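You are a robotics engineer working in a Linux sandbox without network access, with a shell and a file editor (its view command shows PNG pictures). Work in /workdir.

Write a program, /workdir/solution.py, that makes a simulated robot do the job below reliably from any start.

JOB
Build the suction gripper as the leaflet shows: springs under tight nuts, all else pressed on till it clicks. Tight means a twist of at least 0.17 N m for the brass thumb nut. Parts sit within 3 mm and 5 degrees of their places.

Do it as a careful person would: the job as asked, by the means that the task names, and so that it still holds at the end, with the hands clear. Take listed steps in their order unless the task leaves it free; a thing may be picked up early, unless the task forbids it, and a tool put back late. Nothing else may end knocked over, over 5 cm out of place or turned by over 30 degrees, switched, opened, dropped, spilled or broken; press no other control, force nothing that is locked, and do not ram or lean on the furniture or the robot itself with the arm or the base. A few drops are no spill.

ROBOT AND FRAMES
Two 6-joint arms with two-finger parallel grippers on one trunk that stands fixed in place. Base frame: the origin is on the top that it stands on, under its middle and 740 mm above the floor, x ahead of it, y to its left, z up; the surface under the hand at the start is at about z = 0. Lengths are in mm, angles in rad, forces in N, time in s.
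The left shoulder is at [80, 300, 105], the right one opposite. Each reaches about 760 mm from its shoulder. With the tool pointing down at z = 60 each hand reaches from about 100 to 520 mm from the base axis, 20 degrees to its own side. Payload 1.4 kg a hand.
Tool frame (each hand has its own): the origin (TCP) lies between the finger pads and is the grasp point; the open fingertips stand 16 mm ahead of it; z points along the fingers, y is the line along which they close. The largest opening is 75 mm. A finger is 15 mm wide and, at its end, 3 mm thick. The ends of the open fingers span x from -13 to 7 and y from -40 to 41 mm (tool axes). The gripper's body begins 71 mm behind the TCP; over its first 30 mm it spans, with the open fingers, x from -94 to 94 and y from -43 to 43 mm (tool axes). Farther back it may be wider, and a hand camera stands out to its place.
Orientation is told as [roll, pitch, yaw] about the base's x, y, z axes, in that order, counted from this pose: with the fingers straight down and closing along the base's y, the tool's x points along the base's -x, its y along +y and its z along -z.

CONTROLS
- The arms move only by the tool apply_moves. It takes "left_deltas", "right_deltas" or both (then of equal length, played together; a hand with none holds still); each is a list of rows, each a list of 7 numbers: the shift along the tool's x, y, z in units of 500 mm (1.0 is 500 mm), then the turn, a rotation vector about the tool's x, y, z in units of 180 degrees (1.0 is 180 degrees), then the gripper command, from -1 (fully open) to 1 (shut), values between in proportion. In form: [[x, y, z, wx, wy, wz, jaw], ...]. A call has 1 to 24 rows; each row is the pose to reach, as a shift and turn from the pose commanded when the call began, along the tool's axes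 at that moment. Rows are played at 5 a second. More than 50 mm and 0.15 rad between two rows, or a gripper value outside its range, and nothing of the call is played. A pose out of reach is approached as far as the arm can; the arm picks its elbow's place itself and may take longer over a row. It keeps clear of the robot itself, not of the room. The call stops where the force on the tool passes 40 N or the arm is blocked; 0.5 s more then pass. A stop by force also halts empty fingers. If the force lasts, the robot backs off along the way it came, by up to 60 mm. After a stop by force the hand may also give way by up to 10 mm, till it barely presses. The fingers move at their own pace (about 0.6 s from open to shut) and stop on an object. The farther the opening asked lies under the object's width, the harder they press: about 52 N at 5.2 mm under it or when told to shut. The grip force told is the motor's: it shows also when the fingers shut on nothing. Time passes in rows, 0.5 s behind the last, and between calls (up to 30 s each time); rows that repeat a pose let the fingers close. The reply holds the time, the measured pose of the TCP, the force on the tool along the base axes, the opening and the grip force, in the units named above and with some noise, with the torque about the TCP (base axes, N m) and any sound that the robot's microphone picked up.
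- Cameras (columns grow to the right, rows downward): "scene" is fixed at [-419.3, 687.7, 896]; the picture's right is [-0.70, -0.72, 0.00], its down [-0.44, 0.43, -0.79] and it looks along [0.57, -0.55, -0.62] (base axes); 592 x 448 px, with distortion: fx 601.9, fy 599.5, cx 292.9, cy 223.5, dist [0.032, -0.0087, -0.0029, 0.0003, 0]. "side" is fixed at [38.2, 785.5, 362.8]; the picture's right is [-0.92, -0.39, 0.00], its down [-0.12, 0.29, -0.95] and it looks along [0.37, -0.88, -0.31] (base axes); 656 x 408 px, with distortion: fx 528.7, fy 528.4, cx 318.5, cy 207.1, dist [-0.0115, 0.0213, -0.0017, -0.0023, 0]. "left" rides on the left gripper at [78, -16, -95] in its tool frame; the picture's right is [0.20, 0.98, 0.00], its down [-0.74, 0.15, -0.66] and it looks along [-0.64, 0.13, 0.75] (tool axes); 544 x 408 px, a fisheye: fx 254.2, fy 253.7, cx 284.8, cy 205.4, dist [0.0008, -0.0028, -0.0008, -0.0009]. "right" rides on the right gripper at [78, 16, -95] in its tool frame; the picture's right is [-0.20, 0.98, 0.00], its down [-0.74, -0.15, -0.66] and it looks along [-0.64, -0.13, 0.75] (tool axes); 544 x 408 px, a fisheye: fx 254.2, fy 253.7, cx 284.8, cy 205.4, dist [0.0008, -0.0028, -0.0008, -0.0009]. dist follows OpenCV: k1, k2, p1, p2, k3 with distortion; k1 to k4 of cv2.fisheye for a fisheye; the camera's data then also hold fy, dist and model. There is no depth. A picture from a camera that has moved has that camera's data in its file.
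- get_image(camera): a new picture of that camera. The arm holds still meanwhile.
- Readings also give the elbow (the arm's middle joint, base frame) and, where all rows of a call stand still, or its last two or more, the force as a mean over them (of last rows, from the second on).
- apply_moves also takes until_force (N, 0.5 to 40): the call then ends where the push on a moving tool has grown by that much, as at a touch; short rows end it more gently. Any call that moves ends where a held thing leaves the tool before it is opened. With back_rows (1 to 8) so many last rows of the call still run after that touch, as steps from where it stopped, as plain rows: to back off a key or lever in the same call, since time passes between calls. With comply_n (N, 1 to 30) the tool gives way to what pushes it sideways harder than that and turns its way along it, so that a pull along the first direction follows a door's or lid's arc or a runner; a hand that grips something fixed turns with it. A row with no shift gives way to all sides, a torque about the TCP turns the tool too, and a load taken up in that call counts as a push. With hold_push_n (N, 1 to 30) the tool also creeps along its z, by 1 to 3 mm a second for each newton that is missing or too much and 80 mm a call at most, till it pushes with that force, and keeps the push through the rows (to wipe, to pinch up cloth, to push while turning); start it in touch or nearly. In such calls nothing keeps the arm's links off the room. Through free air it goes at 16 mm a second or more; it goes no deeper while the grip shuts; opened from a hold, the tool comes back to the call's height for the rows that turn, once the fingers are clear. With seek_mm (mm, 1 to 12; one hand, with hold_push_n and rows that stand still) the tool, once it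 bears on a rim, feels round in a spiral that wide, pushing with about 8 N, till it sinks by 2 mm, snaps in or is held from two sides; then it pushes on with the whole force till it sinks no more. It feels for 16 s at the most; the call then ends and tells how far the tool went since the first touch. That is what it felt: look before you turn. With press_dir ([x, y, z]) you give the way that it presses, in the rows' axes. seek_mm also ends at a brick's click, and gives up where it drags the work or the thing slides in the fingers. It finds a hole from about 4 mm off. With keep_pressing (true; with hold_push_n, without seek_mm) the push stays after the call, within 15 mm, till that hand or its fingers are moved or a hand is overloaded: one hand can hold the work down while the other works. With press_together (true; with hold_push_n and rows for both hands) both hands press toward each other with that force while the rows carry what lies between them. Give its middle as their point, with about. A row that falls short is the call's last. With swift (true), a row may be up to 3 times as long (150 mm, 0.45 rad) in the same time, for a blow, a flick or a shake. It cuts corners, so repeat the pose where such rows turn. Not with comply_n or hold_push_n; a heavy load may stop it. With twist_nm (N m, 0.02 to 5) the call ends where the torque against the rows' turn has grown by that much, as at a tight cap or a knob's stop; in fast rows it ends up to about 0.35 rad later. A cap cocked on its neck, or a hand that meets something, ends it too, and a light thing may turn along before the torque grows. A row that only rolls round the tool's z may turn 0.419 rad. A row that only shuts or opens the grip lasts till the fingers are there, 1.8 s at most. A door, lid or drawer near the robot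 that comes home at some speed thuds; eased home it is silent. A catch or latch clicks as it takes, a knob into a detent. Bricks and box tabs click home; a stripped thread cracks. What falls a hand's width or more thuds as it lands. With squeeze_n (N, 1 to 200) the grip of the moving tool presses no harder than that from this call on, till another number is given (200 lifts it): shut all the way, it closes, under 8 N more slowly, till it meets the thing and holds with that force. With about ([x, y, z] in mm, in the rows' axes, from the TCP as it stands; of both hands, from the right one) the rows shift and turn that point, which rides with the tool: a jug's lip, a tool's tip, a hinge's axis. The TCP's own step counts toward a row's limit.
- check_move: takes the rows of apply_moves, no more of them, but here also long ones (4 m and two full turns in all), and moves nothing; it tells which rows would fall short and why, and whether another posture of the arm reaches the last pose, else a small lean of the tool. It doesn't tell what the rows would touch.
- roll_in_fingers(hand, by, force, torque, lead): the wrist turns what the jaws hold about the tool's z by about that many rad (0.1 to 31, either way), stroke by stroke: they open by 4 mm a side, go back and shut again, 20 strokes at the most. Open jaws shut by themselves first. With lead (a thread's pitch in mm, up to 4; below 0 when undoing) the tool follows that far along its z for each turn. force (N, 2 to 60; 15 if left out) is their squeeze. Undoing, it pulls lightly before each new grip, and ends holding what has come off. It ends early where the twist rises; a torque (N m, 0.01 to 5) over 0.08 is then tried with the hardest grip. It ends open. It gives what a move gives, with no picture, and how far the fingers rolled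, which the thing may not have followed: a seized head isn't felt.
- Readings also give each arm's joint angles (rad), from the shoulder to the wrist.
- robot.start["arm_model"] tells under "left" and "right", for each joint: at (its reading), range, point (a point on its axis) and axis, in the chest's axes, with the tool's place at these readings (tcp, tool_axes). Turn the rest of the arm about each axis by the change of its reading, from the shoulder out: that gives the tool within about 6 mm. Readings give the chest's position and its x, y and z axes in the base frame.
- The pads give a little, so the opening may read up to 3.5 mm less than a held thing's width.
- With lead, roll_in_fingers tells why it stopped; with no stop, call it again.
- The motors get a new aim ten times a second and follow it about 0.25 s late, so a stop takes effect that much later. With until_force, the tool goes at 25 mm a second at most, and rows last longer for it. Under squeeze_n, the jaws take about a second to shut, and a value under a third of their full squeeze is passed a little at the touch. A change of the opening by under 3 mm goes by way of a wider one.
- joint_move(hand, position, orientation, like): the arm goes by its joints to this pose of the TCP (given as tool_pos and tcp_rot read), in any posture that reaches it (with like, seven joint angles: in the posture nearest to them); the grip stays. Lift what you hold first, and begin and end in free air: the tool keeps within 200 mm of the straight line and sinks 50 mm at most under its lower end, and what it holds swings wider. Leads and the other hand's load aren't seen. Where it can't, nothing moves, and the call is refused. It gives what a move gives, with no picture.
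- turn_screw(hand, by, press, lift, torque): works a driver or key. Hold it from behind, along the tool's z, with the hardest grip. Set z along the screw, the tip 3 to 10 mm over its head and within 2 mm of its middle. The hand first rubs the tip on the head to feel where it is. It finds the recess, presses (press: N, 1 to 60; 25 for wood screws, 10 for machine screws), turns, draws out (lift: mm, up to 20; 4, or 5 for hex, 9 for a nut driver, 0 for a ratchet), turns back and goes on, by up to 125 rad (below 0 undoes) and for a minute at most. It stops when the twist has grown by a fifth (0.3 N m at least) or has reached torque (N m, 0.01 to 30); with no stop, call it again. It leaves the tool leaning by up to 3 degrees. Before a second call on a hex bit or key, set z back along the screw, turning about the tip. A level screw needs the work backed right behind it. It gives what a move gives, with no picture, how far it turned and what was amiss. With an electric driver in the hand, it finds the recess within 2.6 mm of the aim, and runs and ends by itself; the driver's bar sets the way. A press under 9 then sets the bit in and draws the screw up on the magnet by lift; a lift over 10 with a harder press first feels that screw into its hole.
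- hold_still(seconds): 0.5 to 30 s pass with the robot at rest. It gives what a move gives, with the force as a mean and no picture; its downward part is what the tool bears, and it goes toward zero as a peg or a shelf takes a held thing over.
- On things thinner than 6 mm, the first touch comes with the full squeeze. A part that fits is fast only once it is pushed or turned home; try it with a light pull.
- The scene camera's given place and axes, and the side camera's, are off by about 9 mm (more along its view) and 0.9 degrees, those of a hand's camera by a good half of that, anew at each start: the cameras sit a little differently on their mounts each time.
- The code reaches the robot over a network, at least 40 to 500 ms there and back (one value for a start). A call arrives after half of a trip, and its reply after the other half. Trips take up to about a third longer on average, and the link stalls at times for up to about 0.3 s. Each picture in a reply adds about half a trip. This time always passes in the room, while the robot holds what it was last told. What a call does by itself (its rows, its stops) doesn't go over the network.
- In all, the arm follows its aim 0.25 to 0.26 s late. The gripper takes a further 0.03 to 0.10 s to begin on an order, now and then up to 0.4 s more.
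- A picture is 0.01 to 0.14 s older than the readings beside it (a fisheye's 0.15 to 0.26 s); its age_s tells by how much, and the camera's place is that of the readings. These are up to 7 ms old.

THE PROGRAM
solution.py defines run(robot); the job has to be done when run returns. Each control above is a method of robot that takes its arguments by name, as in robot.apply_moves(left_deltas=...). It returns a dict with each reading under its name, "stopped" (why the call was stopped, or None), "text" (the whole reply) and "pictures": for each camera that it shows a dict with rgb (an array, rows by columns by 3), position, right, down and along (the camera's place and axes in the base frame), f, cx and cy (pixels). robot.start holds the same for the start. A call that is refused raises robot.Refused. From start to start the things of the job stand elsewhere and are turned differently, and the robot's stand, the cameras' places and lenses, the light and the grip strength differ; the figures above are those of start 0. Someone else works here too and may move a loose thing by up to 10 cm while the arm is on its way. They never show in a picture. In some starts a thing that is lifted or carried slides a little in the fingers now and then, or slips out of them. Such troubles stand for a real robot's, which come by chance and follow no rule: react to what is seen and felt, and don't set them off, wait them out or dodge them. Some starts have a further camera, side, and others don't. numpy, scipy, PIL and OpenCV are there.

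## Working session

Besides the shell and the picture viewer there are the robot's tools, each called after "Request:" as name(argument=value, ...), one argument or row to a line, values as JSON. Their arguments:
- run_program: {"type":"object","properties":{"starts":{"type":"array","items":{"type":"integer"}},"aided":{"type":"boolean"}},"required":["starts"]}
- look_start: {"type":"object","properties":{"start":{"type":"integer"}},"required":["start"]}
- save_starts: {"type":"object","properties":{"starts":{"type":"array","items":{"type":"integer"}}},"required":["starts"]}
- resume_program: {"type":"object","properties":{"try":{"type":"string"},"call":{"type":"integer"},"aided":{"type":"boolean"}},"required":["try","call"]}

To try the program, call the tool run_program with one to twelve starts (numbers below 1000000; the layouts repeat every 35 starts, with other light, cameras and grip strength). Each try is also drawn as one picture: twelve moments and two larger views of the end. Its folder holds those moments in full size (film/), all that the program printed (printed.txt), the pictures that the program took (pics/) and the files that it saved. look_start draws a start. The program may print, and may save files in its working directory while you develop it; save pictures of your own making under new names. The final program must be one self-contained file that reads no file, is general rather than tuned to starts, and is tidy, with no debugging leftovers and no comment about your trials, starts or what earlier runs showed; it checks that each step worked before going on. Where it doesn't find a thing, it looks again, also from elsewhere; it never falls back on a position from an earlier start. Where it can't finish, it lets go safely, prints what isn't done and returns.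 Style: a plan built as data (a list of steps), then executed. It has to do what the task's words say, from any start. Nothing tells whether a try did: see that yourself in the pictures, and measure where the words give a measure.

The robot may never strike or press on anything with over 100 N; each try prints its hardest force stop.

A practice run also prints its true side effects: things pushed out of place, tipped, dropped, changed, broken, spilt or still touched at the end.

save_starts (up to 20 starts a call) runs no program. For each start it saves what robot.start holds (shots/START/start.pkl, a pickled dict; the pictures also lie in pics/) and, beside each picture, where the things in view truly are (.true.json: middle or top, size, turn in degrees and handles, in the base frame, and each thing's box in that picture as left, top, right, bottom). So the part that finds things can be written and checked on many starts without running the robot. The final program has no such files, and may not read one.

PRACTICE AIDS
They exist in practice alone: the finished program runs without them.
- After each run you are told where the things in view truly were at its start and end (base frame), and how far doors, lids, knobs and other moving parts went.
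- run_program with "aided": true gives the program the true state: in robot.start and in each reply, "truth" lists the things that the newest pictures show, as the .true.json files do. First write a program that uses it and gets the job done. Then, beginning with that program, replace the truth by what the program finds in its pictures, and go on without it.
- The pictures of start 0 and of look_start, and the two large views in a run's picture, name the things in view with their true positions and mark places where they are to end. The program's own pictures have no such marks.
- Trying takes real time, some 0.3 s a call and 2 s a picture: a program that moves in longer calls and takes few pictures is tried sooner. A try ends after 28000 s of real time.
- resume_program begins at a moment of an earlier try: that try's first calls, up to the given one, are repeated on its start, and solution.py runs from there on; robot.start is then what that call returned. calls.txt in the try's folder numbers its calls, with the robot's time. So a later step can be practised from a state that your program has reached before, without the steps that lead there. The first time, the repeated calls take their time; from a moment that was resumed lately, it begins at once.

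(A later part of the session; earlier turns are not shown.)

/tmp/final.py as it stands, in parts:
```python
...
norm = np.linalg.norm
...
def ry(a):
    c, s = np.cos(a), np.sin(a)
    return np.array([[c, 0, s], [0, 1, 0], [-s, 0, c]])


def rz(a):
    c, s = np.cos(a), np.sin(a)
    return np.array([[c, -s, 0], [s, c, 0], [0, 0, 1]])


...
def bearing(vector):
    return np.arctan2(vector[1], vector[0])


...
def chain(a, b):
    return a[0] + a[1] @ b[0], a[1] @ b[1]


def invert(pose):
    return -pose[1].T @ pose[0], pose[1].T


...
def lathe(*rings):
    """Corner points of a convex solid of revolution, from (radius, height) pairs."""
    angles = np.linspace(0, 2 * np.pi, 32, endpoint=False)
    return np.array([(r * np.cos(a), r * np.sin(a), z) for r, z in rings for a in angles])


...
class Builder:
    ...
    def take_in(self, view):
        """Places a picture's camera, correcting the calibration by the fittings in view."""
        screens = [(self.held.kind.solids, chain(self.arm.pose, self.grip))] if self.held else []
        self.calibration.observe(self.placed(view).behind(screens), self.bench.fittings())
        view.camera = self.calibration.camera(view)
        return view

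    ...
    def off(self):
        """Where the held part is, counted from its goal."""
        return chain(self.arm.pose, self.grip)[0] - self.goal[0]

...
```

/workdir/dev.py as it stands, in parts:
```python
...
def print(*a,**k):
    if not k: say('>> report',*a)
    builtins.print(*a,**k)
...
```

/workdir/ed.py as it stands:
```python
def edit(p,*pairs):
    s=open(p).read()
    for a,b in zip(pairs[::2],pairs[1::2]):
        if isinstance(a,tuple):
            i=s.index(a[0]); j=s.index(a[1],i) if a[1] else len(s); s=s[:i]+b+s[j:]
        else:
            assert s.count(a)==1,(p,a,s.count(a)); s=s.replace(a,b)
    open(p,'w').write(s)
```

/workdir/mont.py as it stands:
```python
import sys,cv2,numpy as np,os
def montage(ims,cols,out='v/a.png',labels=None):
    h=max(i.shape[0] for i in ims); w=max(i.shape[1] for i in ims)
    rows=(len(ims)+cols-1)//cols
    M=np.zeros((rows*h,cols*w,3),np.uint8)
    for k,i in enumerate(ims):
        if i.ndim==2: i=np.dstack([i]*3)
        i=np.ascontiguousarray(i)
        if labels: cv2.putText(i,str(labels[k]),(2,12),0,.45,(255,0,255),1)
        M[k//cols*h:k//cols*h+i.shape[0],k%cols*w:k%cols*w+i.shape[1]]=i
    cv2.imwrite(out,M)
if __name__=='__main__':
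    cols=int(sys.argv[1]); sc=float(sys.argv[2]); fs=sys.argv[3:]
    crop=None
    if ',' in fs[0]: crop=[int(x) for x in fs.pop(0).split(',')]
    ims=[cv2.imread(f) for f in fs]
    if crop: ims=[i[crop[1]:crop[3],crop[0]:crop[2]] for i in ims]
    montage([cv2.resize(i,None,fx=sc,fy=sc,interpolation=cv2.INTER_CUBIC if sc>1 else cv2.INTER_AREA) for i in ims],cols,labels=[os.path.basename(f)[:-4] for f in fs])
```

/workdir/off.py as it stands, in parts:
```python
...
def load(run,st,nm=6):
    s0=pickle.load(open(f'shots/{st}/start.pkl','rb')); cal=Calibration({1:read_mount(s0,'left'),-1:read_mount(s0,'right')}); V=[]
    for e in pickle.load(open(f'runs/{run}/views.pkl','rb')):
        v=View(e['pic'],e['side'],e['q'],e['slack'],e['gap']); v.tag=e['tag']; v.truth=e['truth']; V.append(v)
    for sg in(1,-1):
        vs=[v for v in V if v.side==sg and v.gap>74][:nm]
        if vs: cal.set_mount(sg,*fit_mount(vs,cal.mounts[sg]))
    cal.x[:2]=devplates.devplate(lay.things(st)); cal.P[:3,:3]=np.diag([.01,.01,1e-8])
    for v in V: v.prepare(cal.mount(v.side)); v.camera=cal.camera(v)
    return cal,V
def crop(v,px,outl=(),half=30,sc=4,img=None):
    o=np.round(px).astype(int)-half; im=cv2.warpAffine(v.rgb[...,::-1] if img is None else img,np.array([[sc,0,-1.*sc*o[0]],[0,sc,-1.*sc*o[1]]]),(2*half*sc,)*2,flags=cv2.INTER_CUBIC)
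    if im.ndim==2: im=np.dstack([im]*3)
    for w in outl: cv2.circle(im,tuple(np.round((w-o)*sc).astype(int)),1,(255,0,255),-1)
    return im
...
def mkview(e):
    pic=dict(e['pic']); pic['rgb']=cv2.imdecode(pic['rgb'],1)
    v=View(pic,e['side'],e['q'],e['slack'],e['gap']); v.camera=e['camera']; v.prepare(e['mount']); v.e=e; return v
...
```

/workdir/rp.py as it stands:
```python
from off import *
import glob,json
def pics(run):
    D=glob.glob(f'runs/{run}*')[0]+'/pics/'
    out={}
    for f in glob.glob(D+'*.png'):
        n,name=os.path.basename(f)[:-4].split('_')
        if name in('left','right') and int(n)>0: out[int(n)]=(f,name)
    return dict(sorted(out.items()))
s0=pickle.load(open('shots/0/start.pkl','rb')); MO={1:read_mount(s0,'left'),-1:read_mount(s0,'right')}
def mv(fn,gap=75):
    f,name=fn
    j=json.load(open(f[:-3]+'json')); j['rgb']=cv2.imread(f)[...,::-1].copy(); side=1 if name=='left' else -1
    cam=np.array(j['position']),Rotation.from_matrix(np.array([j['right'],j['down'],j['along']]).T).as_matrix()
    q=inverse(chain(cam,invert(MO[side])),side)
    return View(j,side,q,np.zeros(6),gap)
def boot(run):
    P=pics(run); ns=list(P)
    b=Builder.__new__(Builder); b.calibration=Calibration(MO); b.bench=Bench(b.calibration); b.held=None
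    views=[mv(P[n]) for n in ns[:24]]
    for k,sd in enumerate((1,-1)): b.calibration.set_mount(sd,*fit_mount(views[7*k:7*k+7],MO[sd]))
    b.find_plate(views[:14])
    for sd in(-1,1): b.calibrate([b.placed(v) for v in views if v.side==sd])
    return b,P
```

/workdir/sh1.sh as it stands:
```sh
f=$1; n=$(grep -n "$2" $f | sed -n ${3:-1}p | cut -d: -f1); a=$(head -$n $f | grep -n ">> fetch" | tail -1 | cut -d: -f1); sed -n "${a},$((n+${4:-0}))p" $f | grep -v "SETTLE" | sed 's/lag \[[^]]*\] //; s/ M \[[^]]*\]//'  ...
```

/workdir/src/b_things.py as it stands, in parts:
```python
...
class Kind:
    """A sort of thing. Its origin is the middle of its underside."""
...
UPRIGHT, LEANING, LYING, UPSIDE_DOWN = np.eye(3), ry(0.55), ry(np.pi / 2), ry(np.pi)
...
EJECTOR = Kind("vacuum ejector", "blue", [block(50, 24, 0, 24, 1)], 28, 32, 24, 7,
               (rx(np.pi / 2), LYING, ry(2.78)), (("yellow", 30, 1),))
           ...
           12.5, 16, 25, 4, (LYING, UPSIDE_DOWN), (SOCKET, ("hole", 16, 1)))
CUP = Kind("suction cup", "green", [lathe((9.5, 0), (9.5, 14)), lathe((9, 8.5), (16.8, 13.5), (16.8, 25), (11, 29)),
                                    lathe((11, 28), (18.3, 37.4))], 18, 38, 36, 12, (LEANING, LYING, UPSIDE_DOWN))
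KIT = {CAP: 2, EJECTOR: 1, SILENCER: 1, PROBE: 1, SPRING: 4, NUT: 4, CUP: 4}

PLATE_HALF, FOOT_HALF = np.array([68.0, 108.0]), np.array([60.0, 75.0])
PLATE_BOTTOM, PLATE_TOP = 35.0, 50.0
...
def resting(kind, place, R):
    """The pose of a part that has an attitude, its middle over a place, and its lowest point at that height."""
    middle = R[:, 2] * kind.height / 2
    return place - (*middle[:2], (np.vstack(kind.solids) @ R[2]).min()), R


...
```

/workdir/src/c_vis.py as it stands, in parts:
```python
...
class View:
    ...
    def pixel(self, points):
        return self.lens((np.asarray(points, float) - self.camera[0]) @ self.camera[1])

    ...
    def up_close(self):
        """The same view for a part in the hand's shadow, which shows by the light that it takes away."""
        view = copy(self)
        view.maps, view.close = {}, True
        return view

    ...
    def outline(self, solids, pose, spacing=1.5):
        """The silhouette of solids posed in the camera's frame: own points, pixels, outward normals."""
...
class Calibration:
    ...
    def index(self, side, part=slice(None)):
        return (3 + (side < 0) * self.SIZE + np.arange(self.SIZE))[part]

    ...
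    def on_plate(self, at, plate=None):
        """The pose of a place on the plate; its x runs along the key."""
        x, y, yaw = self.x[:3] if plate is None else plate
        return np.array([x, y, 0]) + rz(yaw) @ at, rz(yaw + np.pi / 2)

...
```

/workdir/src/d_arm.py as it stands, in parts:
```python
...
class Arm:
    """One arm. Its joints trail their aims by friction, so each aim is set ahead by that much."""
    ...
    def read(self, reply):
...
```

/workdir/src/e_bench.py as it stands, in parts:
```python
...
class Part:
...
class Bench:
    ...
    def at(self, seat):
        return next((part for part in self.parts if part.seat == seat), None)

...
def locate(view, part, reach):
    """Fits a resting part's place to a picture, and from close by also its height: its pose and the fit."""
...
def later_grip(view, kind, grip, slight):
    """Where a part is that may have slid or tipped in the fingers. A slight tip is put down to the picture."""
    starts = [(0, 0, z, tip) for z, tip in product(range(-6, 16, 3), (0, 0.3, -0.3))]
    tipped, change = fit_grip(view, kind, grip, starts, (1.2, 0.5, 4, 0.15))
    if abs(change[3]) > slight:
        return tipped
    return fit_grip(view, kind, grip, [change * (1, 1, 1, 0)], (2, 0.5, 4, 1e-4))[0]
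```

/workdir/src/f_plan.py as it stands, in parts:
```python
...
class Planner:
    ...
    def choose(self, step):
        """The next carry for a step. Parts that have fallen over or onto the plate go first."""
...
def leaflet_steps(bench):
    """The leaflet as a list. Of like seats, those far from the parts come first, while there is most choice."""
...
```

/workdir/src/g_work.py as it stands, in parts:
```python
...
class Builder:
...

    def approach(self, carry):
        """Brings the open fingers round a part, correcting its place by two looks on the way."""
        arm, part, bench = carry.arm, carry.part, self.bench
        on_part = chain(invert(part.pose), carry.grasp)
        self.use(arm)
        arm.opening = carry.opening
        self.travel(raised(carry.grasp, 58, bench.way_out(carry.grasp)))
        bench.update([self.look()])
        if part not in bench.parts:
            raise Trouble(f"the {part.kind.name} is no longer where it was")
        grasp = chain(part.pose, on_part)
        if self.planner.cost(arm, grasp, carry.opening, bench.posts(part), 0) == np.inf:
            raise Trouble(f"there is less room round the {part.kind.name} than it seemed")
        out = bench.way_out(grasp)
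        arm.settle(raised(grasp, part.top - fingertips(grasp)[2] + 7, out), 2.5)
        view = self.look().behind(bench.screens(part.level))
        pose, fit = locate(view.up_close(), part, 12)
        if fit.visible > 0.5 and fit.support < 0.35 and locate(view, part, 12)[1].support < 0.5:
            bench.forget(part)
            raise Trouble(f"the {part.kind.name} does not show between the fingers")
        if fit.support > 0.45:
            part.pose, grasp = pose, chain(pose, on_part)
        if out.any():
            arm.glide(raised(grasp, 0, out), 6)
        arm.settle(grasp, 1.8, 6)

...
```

View /workdir/v/a.png

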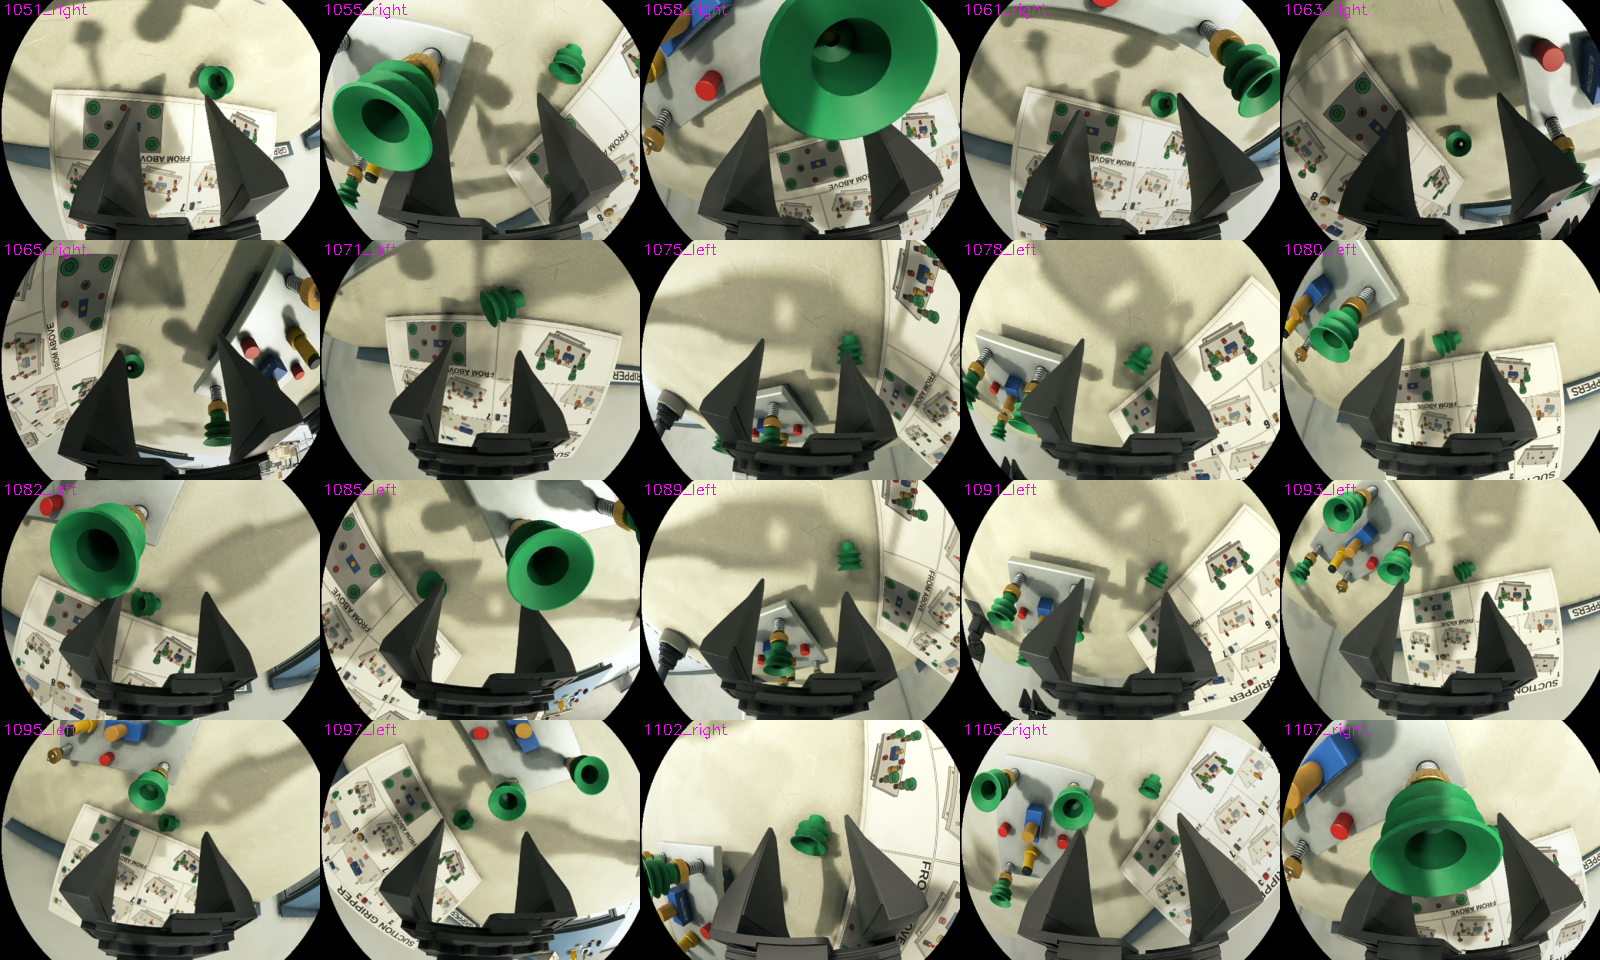

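```bash
cd /workdir && sed -i 's/b.find_plate(views\[:14\])/b.calibration.lock_on(map(b.placed,views[:14]))/' rp.py && timeout 300 python3 t32.py
```

```text
[ 336.88 -100.32   -0.01]
[1055, 1058, 1061, 1063, 1065] -1 [(False, array([507.9 ,  17.13,  21.16]), array([-0.45, -0.27,  0.85]), True, 228)]
   reach 12 [4.22 4.8  0.  ] 0.11 1.0
   reach 50 [-4.87 12.52 -0.  ] 0.14 1.0
[1071] 1 []
[1075, 1078, 1080, 1082, 1085] 1 []
[1089, 1091, 1093, 1095, 1097] 1 [(False, array([510.25,  28.71,  18.3 ]), array([ 0.18, -0.98,  0.  ]), True, 311)]
   reach 11 [-4.2  -6.09  0.  ] 0.16 1.0
   reach 50 [-4.2  -6.09  0.  ] 0.16 1.0
[1102] -1 []
[1105, 1107, 1109, 1111, 1113] -1 [(False, array([509.41,  17.43,  21.16]), array([-0.26, -0.45,  0.85]), True, 241)]
   reach 12 [-2.65  3.2  -0.  ] 0.13 1.0
   reach 50 [-10.45  18.55  -0.  ] 0.11 1.0
[1119] 1 []
[1123, 1126, 1129, 1131, 1133] 1 []
[1138, 1140, 1142, 1144, 1146] 1 [(False, array([510.3 ,  29.34,  18.3 ]), array([ 0.21, -0.98,  0.  ]), True, 312)]
   reach 13 [1.75 5.09 0.  ] 0.28 1.0
   reach 50 [1.75 5.09 0.  ] 0.28 1.0
[1151] -1 [(False, array([509.36,  17.19,  21.16]), array([-0.24, -0.46,  0.85]), False, 127)]
[1155, 1157, 1159, 1161, 1163] -1 [(False, array([510.43,  18.03,  21.16]), array([-0.31, -0.42,  0.85]), True, 247)]
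   reach 13 [ 0.33  0.82 -0.  ] 0.63 1.0
   reach 50 [ 0.33  0.82 -0.  ] 0.63 1.0
[1166] -1 [(True, array([509.96,  19.52,  21.16]), array([-0.36, -0.38,  0.85]), True, 142)]
   reach 11 [-1.04  7.95 -0.  ] 0.1 1.0
   reach 50 [ 1.6 12.4 -0. ] 0.19 1.0
[1173] 1 []
```

View /workdir/v/a.png

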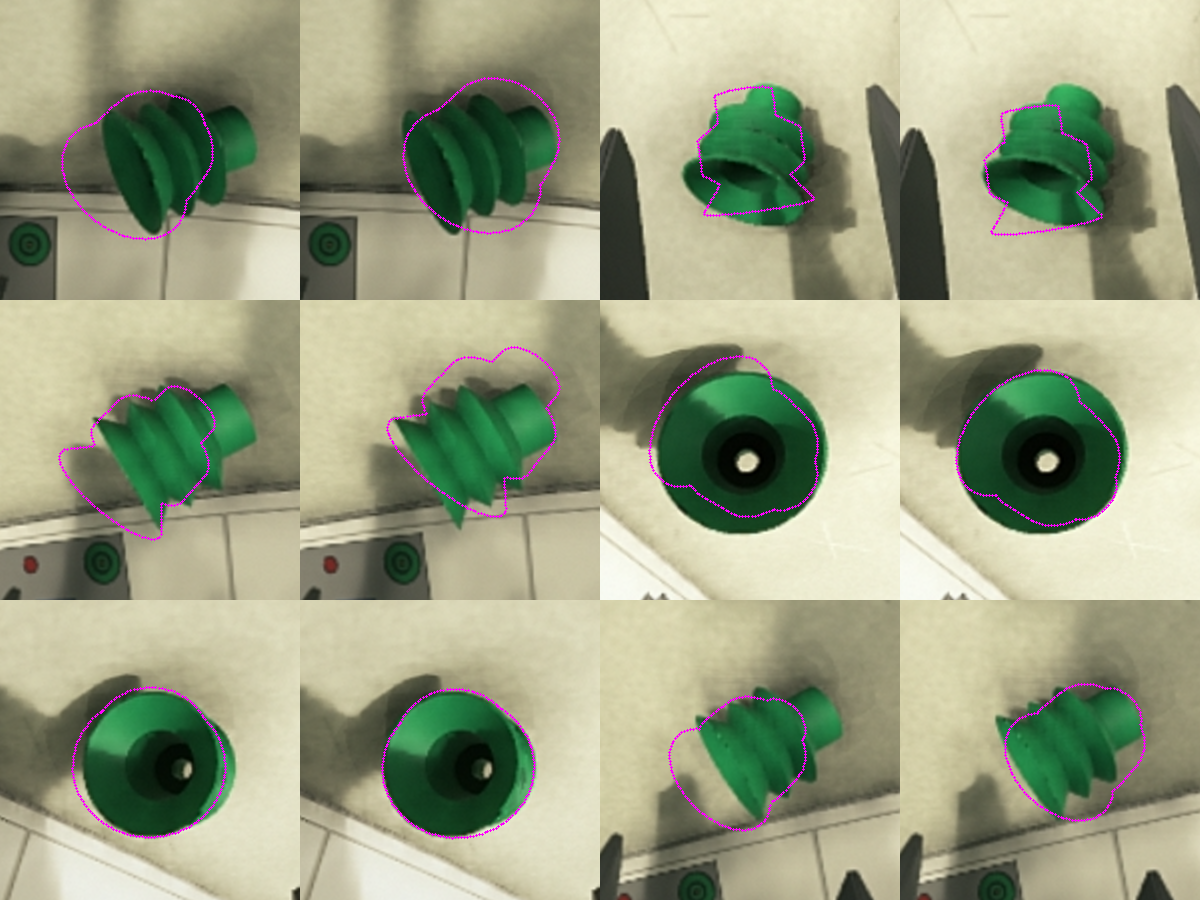

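```bash
cd /workdir && cat > t33.py <<'E'
from rp import *
b,P=boot('035_start192'); bench=b.bench
for s in leaflet_steps(bench):
    if not(s.kind is CUP and s.seat[:2]==(45,-85)): bench.parts.append(Part(s.kind,b.calibration.on_plate(s.seat),s.seat,True))
V=[b.take_in(mv(P[n],55)) for n in (1055,1071,1078,1102,1119,1151,1166,1173)]
for tilt in (0.55,0.8,0.9,0.95,1.0,1.05,1.1,1.15,1.2,1.3,1.5):
    r=[]
    for v in V:
        best=max((locate(v,Part(CUP,resting(CUP,np.array([510,25,0.]),rz(y)@ry(tilt))),25) for y in (-1.5,-1.8,-2.1,-2.4)),key=lambda f:f[1].support)
        r.append((best[1].support,bearing(best[0][1][:,2])))
    print(tilt,np.array(r).T[0],np.array(r).T[1])
# stable attitudes from the hulls
from scipy.spatial import ConvexHull
for k in KIT:
    if k is EJECTOR: continue
    p=np.vstack(k.solids); p=p[abs(p[:,1])<1e-6][:,[0,2]]; h=ConvexHull(p)
    print(k.name,[(round(float(np.arctan2(e[0],-e[1])),2),p[s].tolist()) for e,s in zip(h.equations,h.simplices) if e[0]>=-1e-9 and norm(p[s[0]]-p[s[1]])>3])
E
timeout 300 python3 t33.py; grep -n "LEANING" src/*.py
```

```text
0.55 [0.37 0.17 0.33 0.32 0.12 0.61 0.64 0.28] [-2.49 -2.31 -1.91 -1.53 -1.5  -2.05 -2.37 -2.55]
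0.8 [0.47 0.36 0.48 0.43 0.26 1.   0.75 0.25] [-1.87 -1.87 -1.88 -1.79 -2.17 -1.87 -2.44 -1.8 ]
0.9 [0.58 0.51 0.68 0.56 0.37 0.66 0.62 0.38] [-1.97 -1.85 -1.92 -1.83 -2.06 -1.98 -2.17 -1.83]
0.95 [0.65 0.51 0.7  0.61 0.56 0.62 0.57 0.62] [-1.81 -1.97 -1.89 -1.83 -1.94 -1.3  -1.71 -1.92]
1.0 [0.72 0.65 0.68 0.66 0.66 0.52 0.55 0.66] [-1.8  -1.83 -1.86 -1.8  -1.86 -1.24 -1.68 -1.86]
1.05 [0.72 0.6  0.68 0.67 0.62 0.45 0.55 0.55] [-1.81 -1.82 -1.82 -1.82 -1.82 -2.61 -1.64 -1.82]
1.1 [0.72 0.47 0.68 0.67 0.43 0.39 0.56 0.48] [-1.8  -1.8  -1.79 -1.84 -1.77 -2.61 -1.67 -1.8 ]
1.15 [0.64 0.37 0.51 0.53 0.31 0.35 0.53 0.5 ] [-1.79 -1.42 -1.76 -1.83 -1.74 -2.6  -1.53 -1.76]
1.2 [0.43 0.4  0.38 0.37 0.34 0.32 0.65 0.56] [-1.79 -1.41 -1.78 -1.83 -1.59 -2.14 -1.7  -1.71]
1.3 [0.27 0.48 0.46 0.26 0.34 0.31 0.5  0.51] [-1.8  -1.41 -1.57 -1.8  -1.51 -1.78 -2.06 -1.57]
1.5 [0.22 0.26 0.41 0.24 0.26 0.36 0.39 0.39] [-1.52 -1.4  -1.52 -1.8  -1.45 -1.73 -2.45 -1.44]
blanking cap [(1.57, [[9.0, 17.0], [9.0, 1.0]]), (-3.14, [[-7.8, 18.0], [7.8, 18.0]]), (0.0, [[-8.5, 0.0], [8.5, 0.0]])]
silencer [(1.57, [[9.0, 25.0], [9.0, 1.0]]), (-3.14, [[-8.0, 26.0], [8.0, 26.0]]), (0.0, [[-8.3, 0.0], [8.3, 0.0]])]
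box probe [(2.36, [[9.0, 48.5], [5.5, 52.0]]), (-3.14, [[-5.5, 52.0], [5.5, 52.0]]), (0.0, [[-11.0, 0.0], [11.0, 0.0]]), (1.57, [[12.0, 13.0], [12.0, 1.0]]), (1.66, [[12.0, 13.0], [9.0, 48.5]])]
spring [(-0.0, [[8.2, 0.0], [-8.2, 0.0]]), (1.57, [[8.2, 26.0], [8.2, 0.0]]), (-3.14, [[-8.2, 26.0], [8.2, 26.0]])]
brass thumb nut [(-3.14, [[-11.5, 16.0], [11.5, 16.0]]), (1.57, [[12.4, 15.0], [12.4, 3.8]]), (0.0, [[-8.0, 0.0], [8.0, 0.0]]), (0.67, [[11.5, 2.8], [8.0, 0.0]])]
suction cup [(3.14, [[18.3, 37.4], [-18.3, 37.4]]), (0.0, [[-9.5, 0.0], [9.5, 0.0]]), (1.51, [[16.8, 13.5], [18.3, 37.4]]), (1.08, [[16.8, 13.5], [9.5, 0.0]])]
src/b_things.py:19:UPRIGHT, LEANING, LYING, UPSIDE_DOWN = np.eye(3), ry(0.55), ry(np.pi / 2), ry(np.pi)
src/b_things.py:41:                                    lathe((11, 28), (18.3, 37.4))], 18, 38, 36, 12, (LEANING, LYING, UPSIDE_DOWN))
```

```bash
cd /workdir && cat > t34.py <<'E'
from rp import *
import dataclasses
b,P=boot('035_start192'); bench=b.bench
for s in leaflet_steps(bench):
    if not(s.kind is CUP and s.seat[:2]==(45,-85)): bench.parts.append(Part(s.kind,b.calibration.on_plate(s.seat),s.seat,True))
V=[b.take_in(mv(P[n],55)) for n in (1055,1071,1102,1119,1173)]
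C2=dataclasses.replace(CUP,solids=[lathe((9.5, 0), (9.5, 14)), lathe((9, 8.5), (16.8, 13.5), (9, 20.5)), lathe((9, 18), (16.8, 25), (9, 30.5)),lathe((11, 28), (18.3, 37.4))])
ims=[]
for K in (CUP,C2):
    r=[]
    for v in V:
        pose,fit=max((locate(v,Part(K,resting(K,np.array([510,25,0.]),rz(y)@ry(1.03))),25) for y in (-1.5,-1.8,-2.1,-2.4)),key=lambda f:f[1].support)
        r.append((fit.support,bearing(pose[1][:,2])))
        ims.append(crop(v,v.pixel(Part(K,pose).middle),v.outline(K.solids,chain(invert(v.camera),pose))[1],half=50,sc=3))
    print(np.array(r).T)
montage(ims,5)
E
timeout 300 python3 t34.py; cat m2.py; cat mk.sh
```

```text
[[ 0.7   0.57  0.63  0.64  0.6 ]
 [-1.81 -1.81 -1.81 -1.84 -1.83]]
[[ 0.64  0.58  0.66  0.62  0.59]
 [-1.82 -1.83 -1.8  -1.84 -1.83]]
WATCH=4200
RNG=np.random.default_rng(int(time.time()*1e6)%2**31); DROP=[None]
class Dropper:
    def __init__(s,r): s.r=r
    def __getattr__(s,n): return getattr(s.r,n)
    def apply_moves(s,**k):
        if DROP[0]:
            rows=k.get('left_deltas') or k.get('right_deltas'); i=min(DROP[0],len(rows)-4); DROP[0]=None
            for r in rows[i:i+2]: r[6]=max(-1,1-2*(B[0].arm.gap+12)/75)
            say('>> INJECT',i,len(rows)); rows[i+4:]=[]; r=s.r.apply_moves(**k); a=B[0].arm; a.read(r); a.regain()
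            if a.gap>EMPTY_GAP: a.set_opening(0,4)
            raise Stopped('injected drop')
        return s.r.apply_moves(**k)
_put=Builder.put_on; SEEN=set()
def _pp(s,step):
    if step not in SEEN and RNG.random()<.4: DROP[0]=int(RNG.integers(6,10))
    SEEN.add(step); _put(s,step)
Builder.put_on=_pp
def main(robot): job(Dropper(robot))
cat src/*.py devplates.py devhead.py dev.py "$@" > solution.py; python3 -m py_compile solution.py
```

View /workdir/v/a.png

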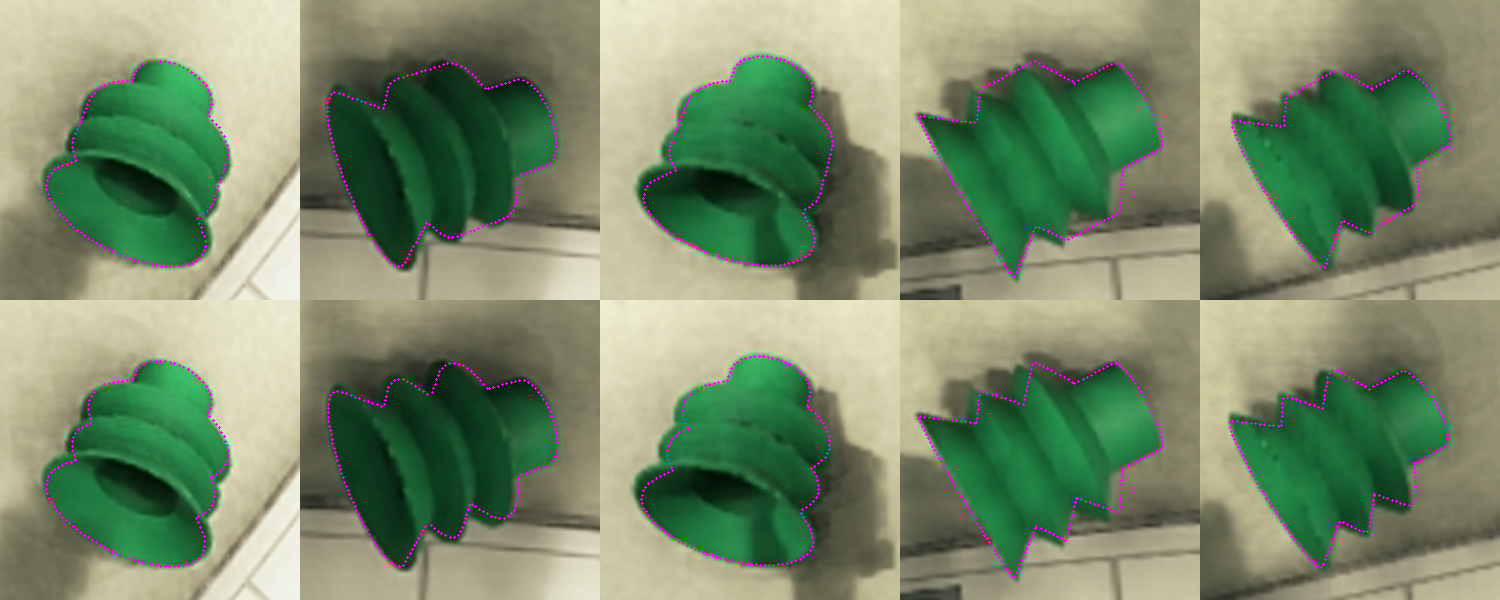

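```bash
cd /workdir && cat > t35.py <<'E'
from rp import *
import dataclasses
b,P=boot('035_start192'); bench=b.bench
for s in leaflet_steps(bench):
    if not(s.kind is CUP and s.seat[:2]==(45,-85)): bench.parts.append(Part(s.kind,b.calibration.on_plate(s.seat),s.seat,True))
V=[b.take_in(mv(P[n],55)) for n in (1055,1071,1078,1102,1119,1151,1166,1173)]
def mk(rs,z0,r1,z1,w1,z2,r2,z3,w2,z4,r3,z5):
    return dataclasses.replace(CUP,solids=[lathe((rs, 0), (rs, 14)), lathe((rs, z0), (r1, z1), (w1, z2)), lathe((w1, z2), (r2, z3), (w2, z4)),lathe((w2, z4), (r3, z5))])
st=[max((locate(v,Part(CUP,resting(CUP,np.array([510,25,0.]),rz(y)@ry(1.03))),25) for y in (-1.82,)),key=lambda f:f[1].support)[0] for v in V]
def sc(x):
    K=mk(*x[:-1]); 
    return np.array([locate(v,Part(K,resting(K,Part(CUP,s).middle*(1,1,0),rz(-1.82)@ry(x[-1]/30))),4)[1].support for v,s in zip(V,st)])
x=np.array([9.5,10,17,15,12,20,17,25,12,29,19,38,30]); best=sc(x).mean(); print(sc(x))
for step in (1,.5,.5,.25):
    for i in range(len(x)):
        for d in (step,-step):
            y=x.copy(); y[i]+=d; s=sc(y).mean()
            if s>best: best,x=s,y; break
    print(x,best)
print(sc(x))
E
timeout 500 python3 t35.py; grep -h -A8 '"suction cup"' shots/0/pics/*.true.json | head -0; python3 - <<'E'
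import json,glob
for f in glob.glob('/workdir/shots/0/**/*.true.json',recursive=True)[:1]:
    d=json.load(open(f)); L=d if isinstance(d,list) else d.get('things',d)
    print([t for t in L if 'cup' in str(t)][:1])
E
```

```text
[0.75 0.7  0.77 0.74 0.66 0.93 0.86 0.69]
[ 9.5 10.  17.  16.  11.  21.  17.  26.  11.  29.  19.  37.  30. ] 0.8677638237490986
[ 9.5 10.5 17.5 16.5 11.  20.5 17.5 26.  11.  29.5 19.5 37.  30. ] 0.9545432470468808
[ 9.5 10.  18.  16.  11.5 20.5 18.  26.  11.  29.5 19.5 37.  30.5] 0.9716807936943345
[ 9.5  10.25 17.75 16.25 11.75 20.25 18.   26.   11.   29.5  19.5  37.   30.25] 0.9773372166763667
[1.   0.99 0.97 1.   0.91 1.   0.97 0.98]
[{'name': 'suction cup', 'centre': [468.0, -153.0, 19.0], 'size': [36.0, 36.0, 37.0], 'yaw': -72.0, 'tilt': 0, 'foot_top_z': [0.0, 37.0], 'box': [296, 198, 315, 219]}]
```

```bash
cd /workdir && sed -n 1,200p dev.py | cut -c1-260; ls -d runs/033*
```

```text
VIEWS=[]; TRUTH=[None]; T0=time.time()
def _look(s):
    r=s.robot.get_image(camera=s.name); s.listen(r); v=View(r['pictures'][s.name],s.side,s.q,s.slack,s.gap); v.truth=TRUTH[0]=r.get('truth'); v.n=len(VIEWS)
    if 'heard' in r['text']: say('   IMG',r['text'][-60:])
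    f=sys._getframe(1); tag=[]
    for _ in range(4):
        tag.append('%s'%f.f_code.co_name); f=f.f_back
    tag=[t for t in tag if t not in('look','w','<listcomp>')][0]; b=B[0]
    pic=dict(r['pictures'][s.name]); pic['rgb']=cv2.imencode('.png',pic['rgb'])[1]
    VIEWS.append(dict(pic=pic,side=s.side,q=s.q,slack=s.slack,gap=s.gap,truth=v.truth,tag=tag,move=len(MOVES),held=b.held and b.held.kind.name,grip=b.grip,parts=[(p.kind.name,p.pose,p.seat) for p in b.bench.parts]))
    return v
Arm.look=_look
_obs=Calibration.observe
def _o(s,v,f):
    b=s.tool(v.side,v.q,v.slack)[0]; r=_obs(s,v,f)
    if s is B[0].calibration:
        say('look',v.n,VIEWS[v.n]['tag'],len(r),s.tool(v.side,v.q,v.slack)[0]-b); VIEWS[v.n].update(camera=v.camera,mount=s.mount(v.side),plate=s.x[:3].copy())
    return r
Calibration.observe=_o
def true_of(p):
    """estimated world point -> true frame, by way of the plate"""
    return B[0].bench.from_plate(p)+np.r_[PL[0],0] if PL[0] is not None else p
def nearest(kind,p):
    c=[t for t in TRUTH[0] or [] if t['name']==kind.name]
    if c:
        t=min(c,key=lambda t:norm(np.array(t['centre'])-true_of(p))); return 'true-est',np.array(t['centre'])-true_of(p),'tilt',t['tilt'],'yaw',t['yaw']
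    return ()
def trace(cls,name,after=None,quiet=False):
    f=getattr(cls,name)
    def w(s,*a,**k):
        if not quiet: say('>>',name,*[x for x in a if isinstance(x,(Step,int,float,str,Trouble))],'%.0fs cpu %.0f'%(time.time()-T0,time.process_time()))
        r=f(s,*a,**k)
        if after: after(s,r,*a)
        return r
    setattr(cls,name,w)
def _map(s,r,*a):
    say('plate',s.calibration.x[:3],PL[0])
    for sg in(1,-1): o=s.calibration.own(sg); say(sg,o[:6]*57.3,o[6:9],o[20:23])
    TRUTH[0]=ROBOT[0].start.get('truth')
    for p in s.bench.parts: say('  map',p.kind.name,p.pose[0].round(),*nearest(p.kind,p.middle))
    say('COUNT',[len(s.bench.loose(k)) for k in KIT])
def _grip(s,r,*a):
    if s.held:
        p,R=chain(s.arm.pose,s.grip); say('grip',s.held.kind.name,s.grip[0],'tilt %.1f'%np.degrees(np.arccos(min(1,R[2,2]))),*nearest(s.held.kind,p+R[:,2]*s.held.kind.height/2))
def _found(s,r,k,*a):
    for p in s.bench.loose(k):
        if k in s.bench.upset and (not a or norm((p.middle-a[0])[:2])<60): say('found',k.name,p.middle.round(),'axis',p.pose[1][:,2],p.sure,*nearest(k,p.middle))
def _carry(s,c,*a):
    if c: say('carry',c.arm.name,c.part.kind.name,c.part.pose[0],'cost %.1f lean %.2f'%(c.cost,np.arcsin(-c.grasp[1][2,0])),c.opening,c.goal[0],c.final)
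B=[None]; PL=[None]; ROBOT=[None]
trace(Builder,'survey',_map); trace(Builder,'check_grip',_grip,True); trace(Planner,'choose',_carry,True)
trace(Builder,'push',lambda s,r,*a:say('push',a,'from',FROM[0],'off',s.off()),True)
trace(Builder,'is_seen',lambda s,r,p,*a:say('seen',p.kind.name,r,*nearest(p.kind,p.middle)),True)
trace(Builder,'make_fast',lambda s,r,st,p:say('DONE',st,dict(s.sounds)),True)
trace(Builder,'bears_twist',lambda s,r,*a:say('bears',r),True); trace(Builder,'search',_found,True); trace(Builder,'look_from')
for n in('fetch','pick','set_down','put_on','screw','press_home','recover'): trace(Builder,n)
FROM=[None]; _push=Builder.push
def _pu(s,*a):
    FROM[0]=s.off(); return _push(s,*a)
Builder.push=_pu
import builtins
def print(*a,**k):
    if not k: say('>> report',*a)
    builtins.print(*a,**k)
job=run
_init=Builder.__init__
def _i(s,robot):
    B[0]=s; ROBOT[0]=robot; _init(s,robot)
    if robot.start.get('truth'): PL[0]=np.array(devplate(robot.start['truth']))
Builder.__init__=_i
def run(robot):
    watchdog(WATCH)
    try: main(robot)
    except BaseException: say(traceback.format_exc())
    finally: pickle.dump(VIEWS,open('views.pkl','wb')); pickle.dump(MOVES,open('moves.pkl','wb')); say('END %.0fs cpu %.0f'%(time.time()-T0,time.process_time()))
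_glide=Arm.glide
def _gl(s,pose,*a):
    _glide(s,pose,*a)
    if sys._getframe(1).f_code.co_name=='settle': say('SETTLE %.1f'%norm(s.pose[0]-pose[0]),sys._getframe(2).f_code.co_name)
Arm.glide=_gl
runs/033_start158
runs/033_start161
runs/033_start162
runs/033_start163
runs/033_start164
runs/033_start165
runs/033_start166
runs/033_start167
runs/033_start168
runs/033_start169
runs/033_start170
runs/033_start36
```

```bash
cd /workdir && cat > t36.py <<'E'
from off import *
import glob,dataclasses
def mk(*s): return dataclasses.replace(CUP,solids=[lathe(*x) for x in s])
KS=[CUP,
 mk(((9.5,0),(9.5,14)),((9.5,10),(16.8,16),(11.5,20.5)),((11.5,20.5),(16.8,25.5),(11,29.5)),((11,29),(18.3,37.4))),
 mk(((9.5,0),(9.5,14)),((9.5,10),(17,16),(11.5,20.5)),((11.5,20.5),(17,25.5),(11,29.5)),((11,29),(18.5,37))),
 mk(((9,0),(9,14)),((9,10),(17,16),(11,20.5)),((11,20.5),(17,25),(11,29.5)),((11,29),(18.3,37))),
 ]
R={'dab':[],'pick':[],'tab':[]}
for d in sorted(glob.glob('runs/033*')):
    E=pickle.load(open(d+'/views.pkl','rb'))
    for n,e in enumerate(E):
        if 'camera' not in e: continue
        if e['held']=='suction cup' and e['tag']=='check_grip':
            v=mkview(e).up_close(); row=[]
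            for K in KS:
                g=later_grip(v,K,e['grip'],0.2); f=v.fit(K,lambda x:chain(invert(v.mount),(g[0]+x,g[1])),np.zeros(3),(1,.5,1))
                row.append([*(g[0]-e['grip'][0]),f.support])
            R['dab'].append(row)
        if e['tag']=='approach' and n+1<len(E) and E[n+1]['held']=='suction cup':
            v=mkview(e).up_close(); row=[]
            tp=chain(v.camera,invert(v.mount))[0]
            pose=min((p for k,p,s in e['parts'] if k=='suction cup' and not s),key=lambda p:norm((p[0]-tp)[:2]))
            for K in KS:
                q,f=locate(v,Part(K,pose),12); row.append([*(q[0]-pose[0])@chain(v.camera,invert(v.mount))[1],f.support])
            R['pick'].append(row)
for k,r in R.items():
    if r:
        r=np.array(r); print(k,len(r)); print(np.c_[r.mean(0),r.std(0),r[...,3].min(0)])
E
timeout 550 python3 t36.py
```

```text
dab 65
[[-0.43  0.03  0.48  0.82  0.39  0.16  0.44  0.12  0.45]
 [ 0.62  0.11 -0.31  0.79  0.48  0.19  0.45  0.09  0.5 ]
 [ 0.57  0.11 -0.5   0.85  0.45  0.18  0.49  0.08  0.49]
 [ 0.98  0.17 -0.98  0.84  0.4   0.21  0.41  0.11  0.39]]
pick 62
[[ 1.74  0.18 -2.81  0.67  1.58  0.68  0.94  0.09  0.37]
 [ 2.39  0.32 -3.53  0.75  1.75  0.77  1.23  0.14  0.4 ]
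 [ 2.31  0.32 -3.62  0.85  1.73  0.78  1.15  0.12  0.39]
 [ 2.61  0.36 -4.15  0.84  1.78  0.8   1.2   0.14  0.39]]
```

```bash
cd /workdir && sh sh1.sh runs/033_start161/out.txt "put_on suction cup" 1 14 | cut -c1-200 | head -24; cat > t37.py <<'E'
from off import *
import glob,re
out=[]
for d in sorted(glob.glob('runs/033*')):
    E=pickle.load(open(d+'/views.pkl','rb')); L=open(d+'/out.txt').read().split('\n')
    for i,l in enumerate(L):
        if '>> put_on suction cup' in l:
            n=None;dabs=0;off=None
            for m in L[i+1:]:
                if 'DONE' in m or '>> recover' in m: break
                if 'look' in m and 'check_grip' in m: n=int(m.split('look')[1].split()[0])
                if 'push' in m and ' off ' in m:
                    dabs+='(3, 9, 2.2)' in m; off=np.array([float(x) for x in re.findall(r'-?\d+\.?\d*',m.split(' off ')[1])[:3]])
            if n is not None and off is not None:
                e=E[n]; R=chain(e['camera'],invert(e['mount']))[1]; h=rz(bearing(R[:,0])); out.append([dabs,*(off@h)])
out=np.array(out); print(len(out),out[:,0].astype(int)); print(out.mean(0),out.std(0))
E
timeout 200 python3 t37.py
```

```text
>> fetch suction cup at (45, 85) on the plate 1391s cpu 39
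carry left suction cup [ 243.28 -176.      0.  ] cost 0.8 lean 0.30 56 [383.76 133.65  94.  ] True
>> pick 1392s cpu 40
   follow17 l 1173.9 p [ 241.1 -169.7   90.3] F [ 2.6 -2.6  1. ] gap 55.7 0.1  
look 92 approach 0 [-0.  0. -0.]
   follow4 l 1175.8 p [ 240.1 -170.4   60.2] F [ 1.8 -3.6  1.4] gap 55.7 0.1  
look 93 approach 0 [-0.  0. -0.]
   follow8 l 1178.4 p [ 238.9 -169.    28.8] F [ 0.9 -3.5  0.7] gap 55.7 0.1  
   set_op5 l 1181.1 p [ 238.4 -168.8   28.6] F [ 0.7 -2.8  0.2] gap 34.9 33.1  
look 94 pick 0 [-0.  0. -0.]
   follow6 l 1183.4 p [ 238.8 -170.4   60.7] F [-1.   2.6 -0.5] gap 34.9 32.9  
>> put_on suction cup at (45, 85) on the plate 1408s cpu 40
   follow19 l 1188.1 p [375.6 139.6 147. ] F [ 1.3 -0.3  1.3] gap 34.6 31.3  
look 95 check_grip 6 [-0.06 -0.59  0.12]
grip suction cup [ 0.34 -0.33 29.54] tilt 0.5 true-est [ 1.97 -0.25 -1.76] tilt 0 yaw 175.0
   follow8 l 1190.9 p [374.6 137.9 131.6] F [ 2.6 -0.2  2.2] gap 34.6 31.5  
   push15 l 1194.6 p [373.9 137.7 129.3] F [1.6 0.2 5. ] gap 34.6 32.1  
push (3, 9, 2.2) from [-1.86 -0.    9.32] off [-2.72 -0.19  6.97]
   follow8 l 1196.9 p [376.9 138.1 131.7] F [ 1.9 -0.7  1.8] gap 34.6 32.1  
   push15 l 1200.6 p [375.8 138.  130.8] F [-1.1  0.8  8.3] gap 34.6 31.4  
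push (3, 9, 2.2) from [0.47 0.26 9.41] off [-0.68  0.07  8.52]
   follow8 l 1202.9 p [375.1 137.9 130.7] F [ 1.2 -0.3  1.7] gap 34.6 31.3  
   push15 l 1206.6 p [374.4 137.4 128.9] F [ 1.2 -1.3  7.5] gap 34.6 32.0  
push (3, 9, 2.2) from [-1.57  0.1   8.33] off [-2.23 -0.41  6.5 ]
50 [5 1 2 2 3 2 1 2 1 2 2 2 3 4 3 1 3 2 3 2 2 1 2 1 2 2 1 4 3 6 2 3 3 2 4 5 5 4 5 2 6 4 2 1 1 2 2 1 3 1]
[ 2.56  1.47 -0.11  0.11] [1.36 1.46 0.82 1.93]
```

```bash
cd /workdir && python3 - <<'E'
s=open('t36.py').read()
a=s.index('KS=[CUP,'); b=s.index("R={'dab'")
s=s[:a]+'''KS=[CUP,
 mk(((9.5,0),(9.5,14)),((9.5,10),(17.5,16),(11.5,20.5)),((11.5,20.5),(17.5,26),(11,29.5)),((11,29),(19,37))),
 mk(((9.5,0),(9.5,14)),((9.5,10),(17.2,15.5),(11.5,20.5)),((11.5,20.5),(17.2,25.5),(11,29.5)),((11,29),(18.8,37))),
 mk(((9.5,0),(9.5,14)),((9.5,10),(17.2,15.5),(17.2,25.5),(11,29.5)),((11,29),(18.8,37))),
 ]
'''+s[b:]
open('t36.py','w').write(s)
E
timeout 550 python3 t36.py
```

```text
dab 65
[[-0.43  0.03  0.48  0.82  0.39  0.16  0.44  0.12  0.45]
 [-0.16  0.04  0.46  0.91  0.42  0.13  0.49  0.09  0.6 ]
 [-0.01  0.05  0.17  0.9   0.38  0.15  0.4   0.09  0.64]
 [-0.01  0.05  0.18  0.9   0.39  0.15  0.43  0.09  0.53]]
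pick 62
[[ 1.74  0.18 -2.81  0.67  1.58  0.68  0.94  0.09  0.37]
 [ 1.5   0.2  -2.14  0.89  1.67  0.74  0.92  0.11  0.4 ]
 [ 1.77  0.24 -2.69  0.87  1.72  0.73  1.04  0.11  0.41]
 [ 1.76  0.24 -2.68  0.88  1.73  0.73  1.04  0.12  0.4 ]]
```

```bash
cd /workdir && python3 - <<'E'
from ed import edit
edit('src/b_things.py','ry(0.55)','ry(1.02)')
edit('src/b_things.py',('CUP = Kind(','KIT = {'),'''CUP = Kind("suction cup", "green",
           [lathe((9.5, 0), (9.5, 14)), lathe((9.5, 10), (17.5, 16), (11.5, 20.5)),
            lathe((11.5, 20.5), (17.5, 26), (11, 29.5)), lathe((11, 29), (19, 37))],
           18, 38, 36, 12, (LEANING, LYING, UPSIDE_DOWN))
''')
E
sed -n 36,48p src/b_things.py; cat >> t32.py <<'E'
class A:
    def __init__(s,side): s.side=side; s.calibration=b.calibration; s.slack=0.; s.name=side
    joints=Arm.joints
pl=Planner(bench,[A(1),A(-1)]); st=[s for s in leaflet_steps(bench) if not bench.at(s.seat)][0]
t=time.time(); c=pl.choose(st); print(c.arm.side,c.cost,c.grasp[0],np.arcsin(-c.grasp[1][2,0]),c.opening,c.goal[0],c.goal[1][:,2],time.time()-t)
E
timeout 300 python3 t32.py
```

```text
              8.5, 26, 16, 7, (LYING,), squeeze=28)
NUT = Kind("brass thumb nut", "yellow",
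           [lathe((8, 0), (8, 5)), lathe((11.5, 2.8), (12.4, 3.8), (12.4, 15), (11.5, 16))],
           12.5, 16, 25, 4, (LYING, UPSIDE_DOWN), (SOCKET, ("hole", 16, 1)))
CUP = Kind("suction cup", "green",
           [lathe((9.5, 0), (9.5, 14)), lathe((9.5, 10), (17.5, 16), (11.5, 20.5)),
            lathe((11.5, 20.5), (17.5, 26), (11, 29.5)), lathe((11, 29), (19, 37))],
           18, 38, 36, 12, (LEANING, LYING, UPSIDE_DOWN))
KIT = {CAP: 2, EJECTOR: 1, SILENCER: 1, PROBE: 1, SPRING: 4, NUT: 4, CUP: 4}

PLATE_HALF, FOOT_HALF = np.array([68.0, 108.0]), np.array([60.0, 75.0])
PLATE_BOTTOM, PLATE_TOP = 35.0, 50.0
STUD_TOP = 102.0
[ 336.88 -100.32   -0.01]
[1055, 1058, 1061, 1063, 1065] -1 [(False, array([510.91,  28.2 ,  18.04]), array([-0.24, -0.82,  0.52]), True, 178)]
   reach 12 [ 3.25 -2.07  0.  ] 0.97 1.0
   reach 50 [ 3.25 -2.07  0.  ] 0.97 1.0
[1071] 1 [(True, array([514.14,  26.13,  18.04]), array([-0.25, -0.82,  0.52]), True, 151)]
[1075, 1078, 1080, 1082, 1085] 1 [(False, array([512.57,  28.41,  18.04]), array([-0.23, -0.82,  0.52]), True, 218)]
[1089, 1091, 1093, 1095, 1097] 1 [(False, array([512.66,  28.95,  18.04]), array([-0.24, -0.82,  0.52]), True, 214)]
   reach 11 [-0.25  0.83  0.  ] 0.94 1.0
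   reach 50 [-0.25  0.83  0.  ] 0.94 1.0
[1102] -1 [(True, array([512.6 ,  29.73,  18.04]), array([-0.23, -0.82,  0.52]), True, 165)]
[1105, 1107, 1109, 1111, 1113] -1 [(False, array([510.69,  28.49,  18.04]), array([-0.24, -0.82,  0.52]), np.False_, 249)]
   reach 12 [ 2.4 -3.   0. ] 0.89 1.0
   reach 50 [ 2.4 -3.   0. ] 0.89 1.0
[1119] 1 [(True, array([513.14,  25.48,  18.04]), array([-0.24, -0.82,  0.52]), np.False_, 147)]
[1123, 1126, 1129, 1131, 1133] 1 [(False, array([512.83,  28.7 ,  18.04]), array([-0.23, -0.82,  0.52]), True, 218)]
[1138, 1140, 1142, 1144, 1146] 1 [(False, array([512.55,  29.33,  18.04]), array([-0.24, -0.82,  0.52]), True, 217)]
   reach 13 [2.88 1.53 0.  ] 0.73 1.0
   reach 50 [2.88 1.53 0.  ] 0.73 1.0
[1151] -1 [(True, array([513.83,  31.41,  18.04]), array([-0.32, -0.79,  0.52]), True, 138)]
[1155, 1157, 1159, 1161, 1163] -1 [(False, array([511.03,  28.84,  18.04]), array([-0.25, -0.82,  0.52]), True, 250)]
   reach 12 [3.   2.28 0.  ] 0.89 1.0
   reach 50 [3.   2.28 0.  ] 0.89 1.0
[1166] -1 [(True, array([514.34,  31.03,  18.04]), array([-0.23, -0.82,  0.52]), True, 150)]
   reach 11 [-1.72 -3.83  0.  ] 0.96 1.0
   reach 50 [-1.72 -3.83  0.  ] 0.96 1.0
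[1173] 1 [(True, array([512.42,  27.26,  18.04]), array([-0.24, -0.82,  0.52]), True, 165)]
-1 0.9115661600063716 [510.97  22.31  24.16] 0.7 56 [174.68  60.21   0.19] [ 0.02 -0.01  1.  ] 0.22501444816589355
```

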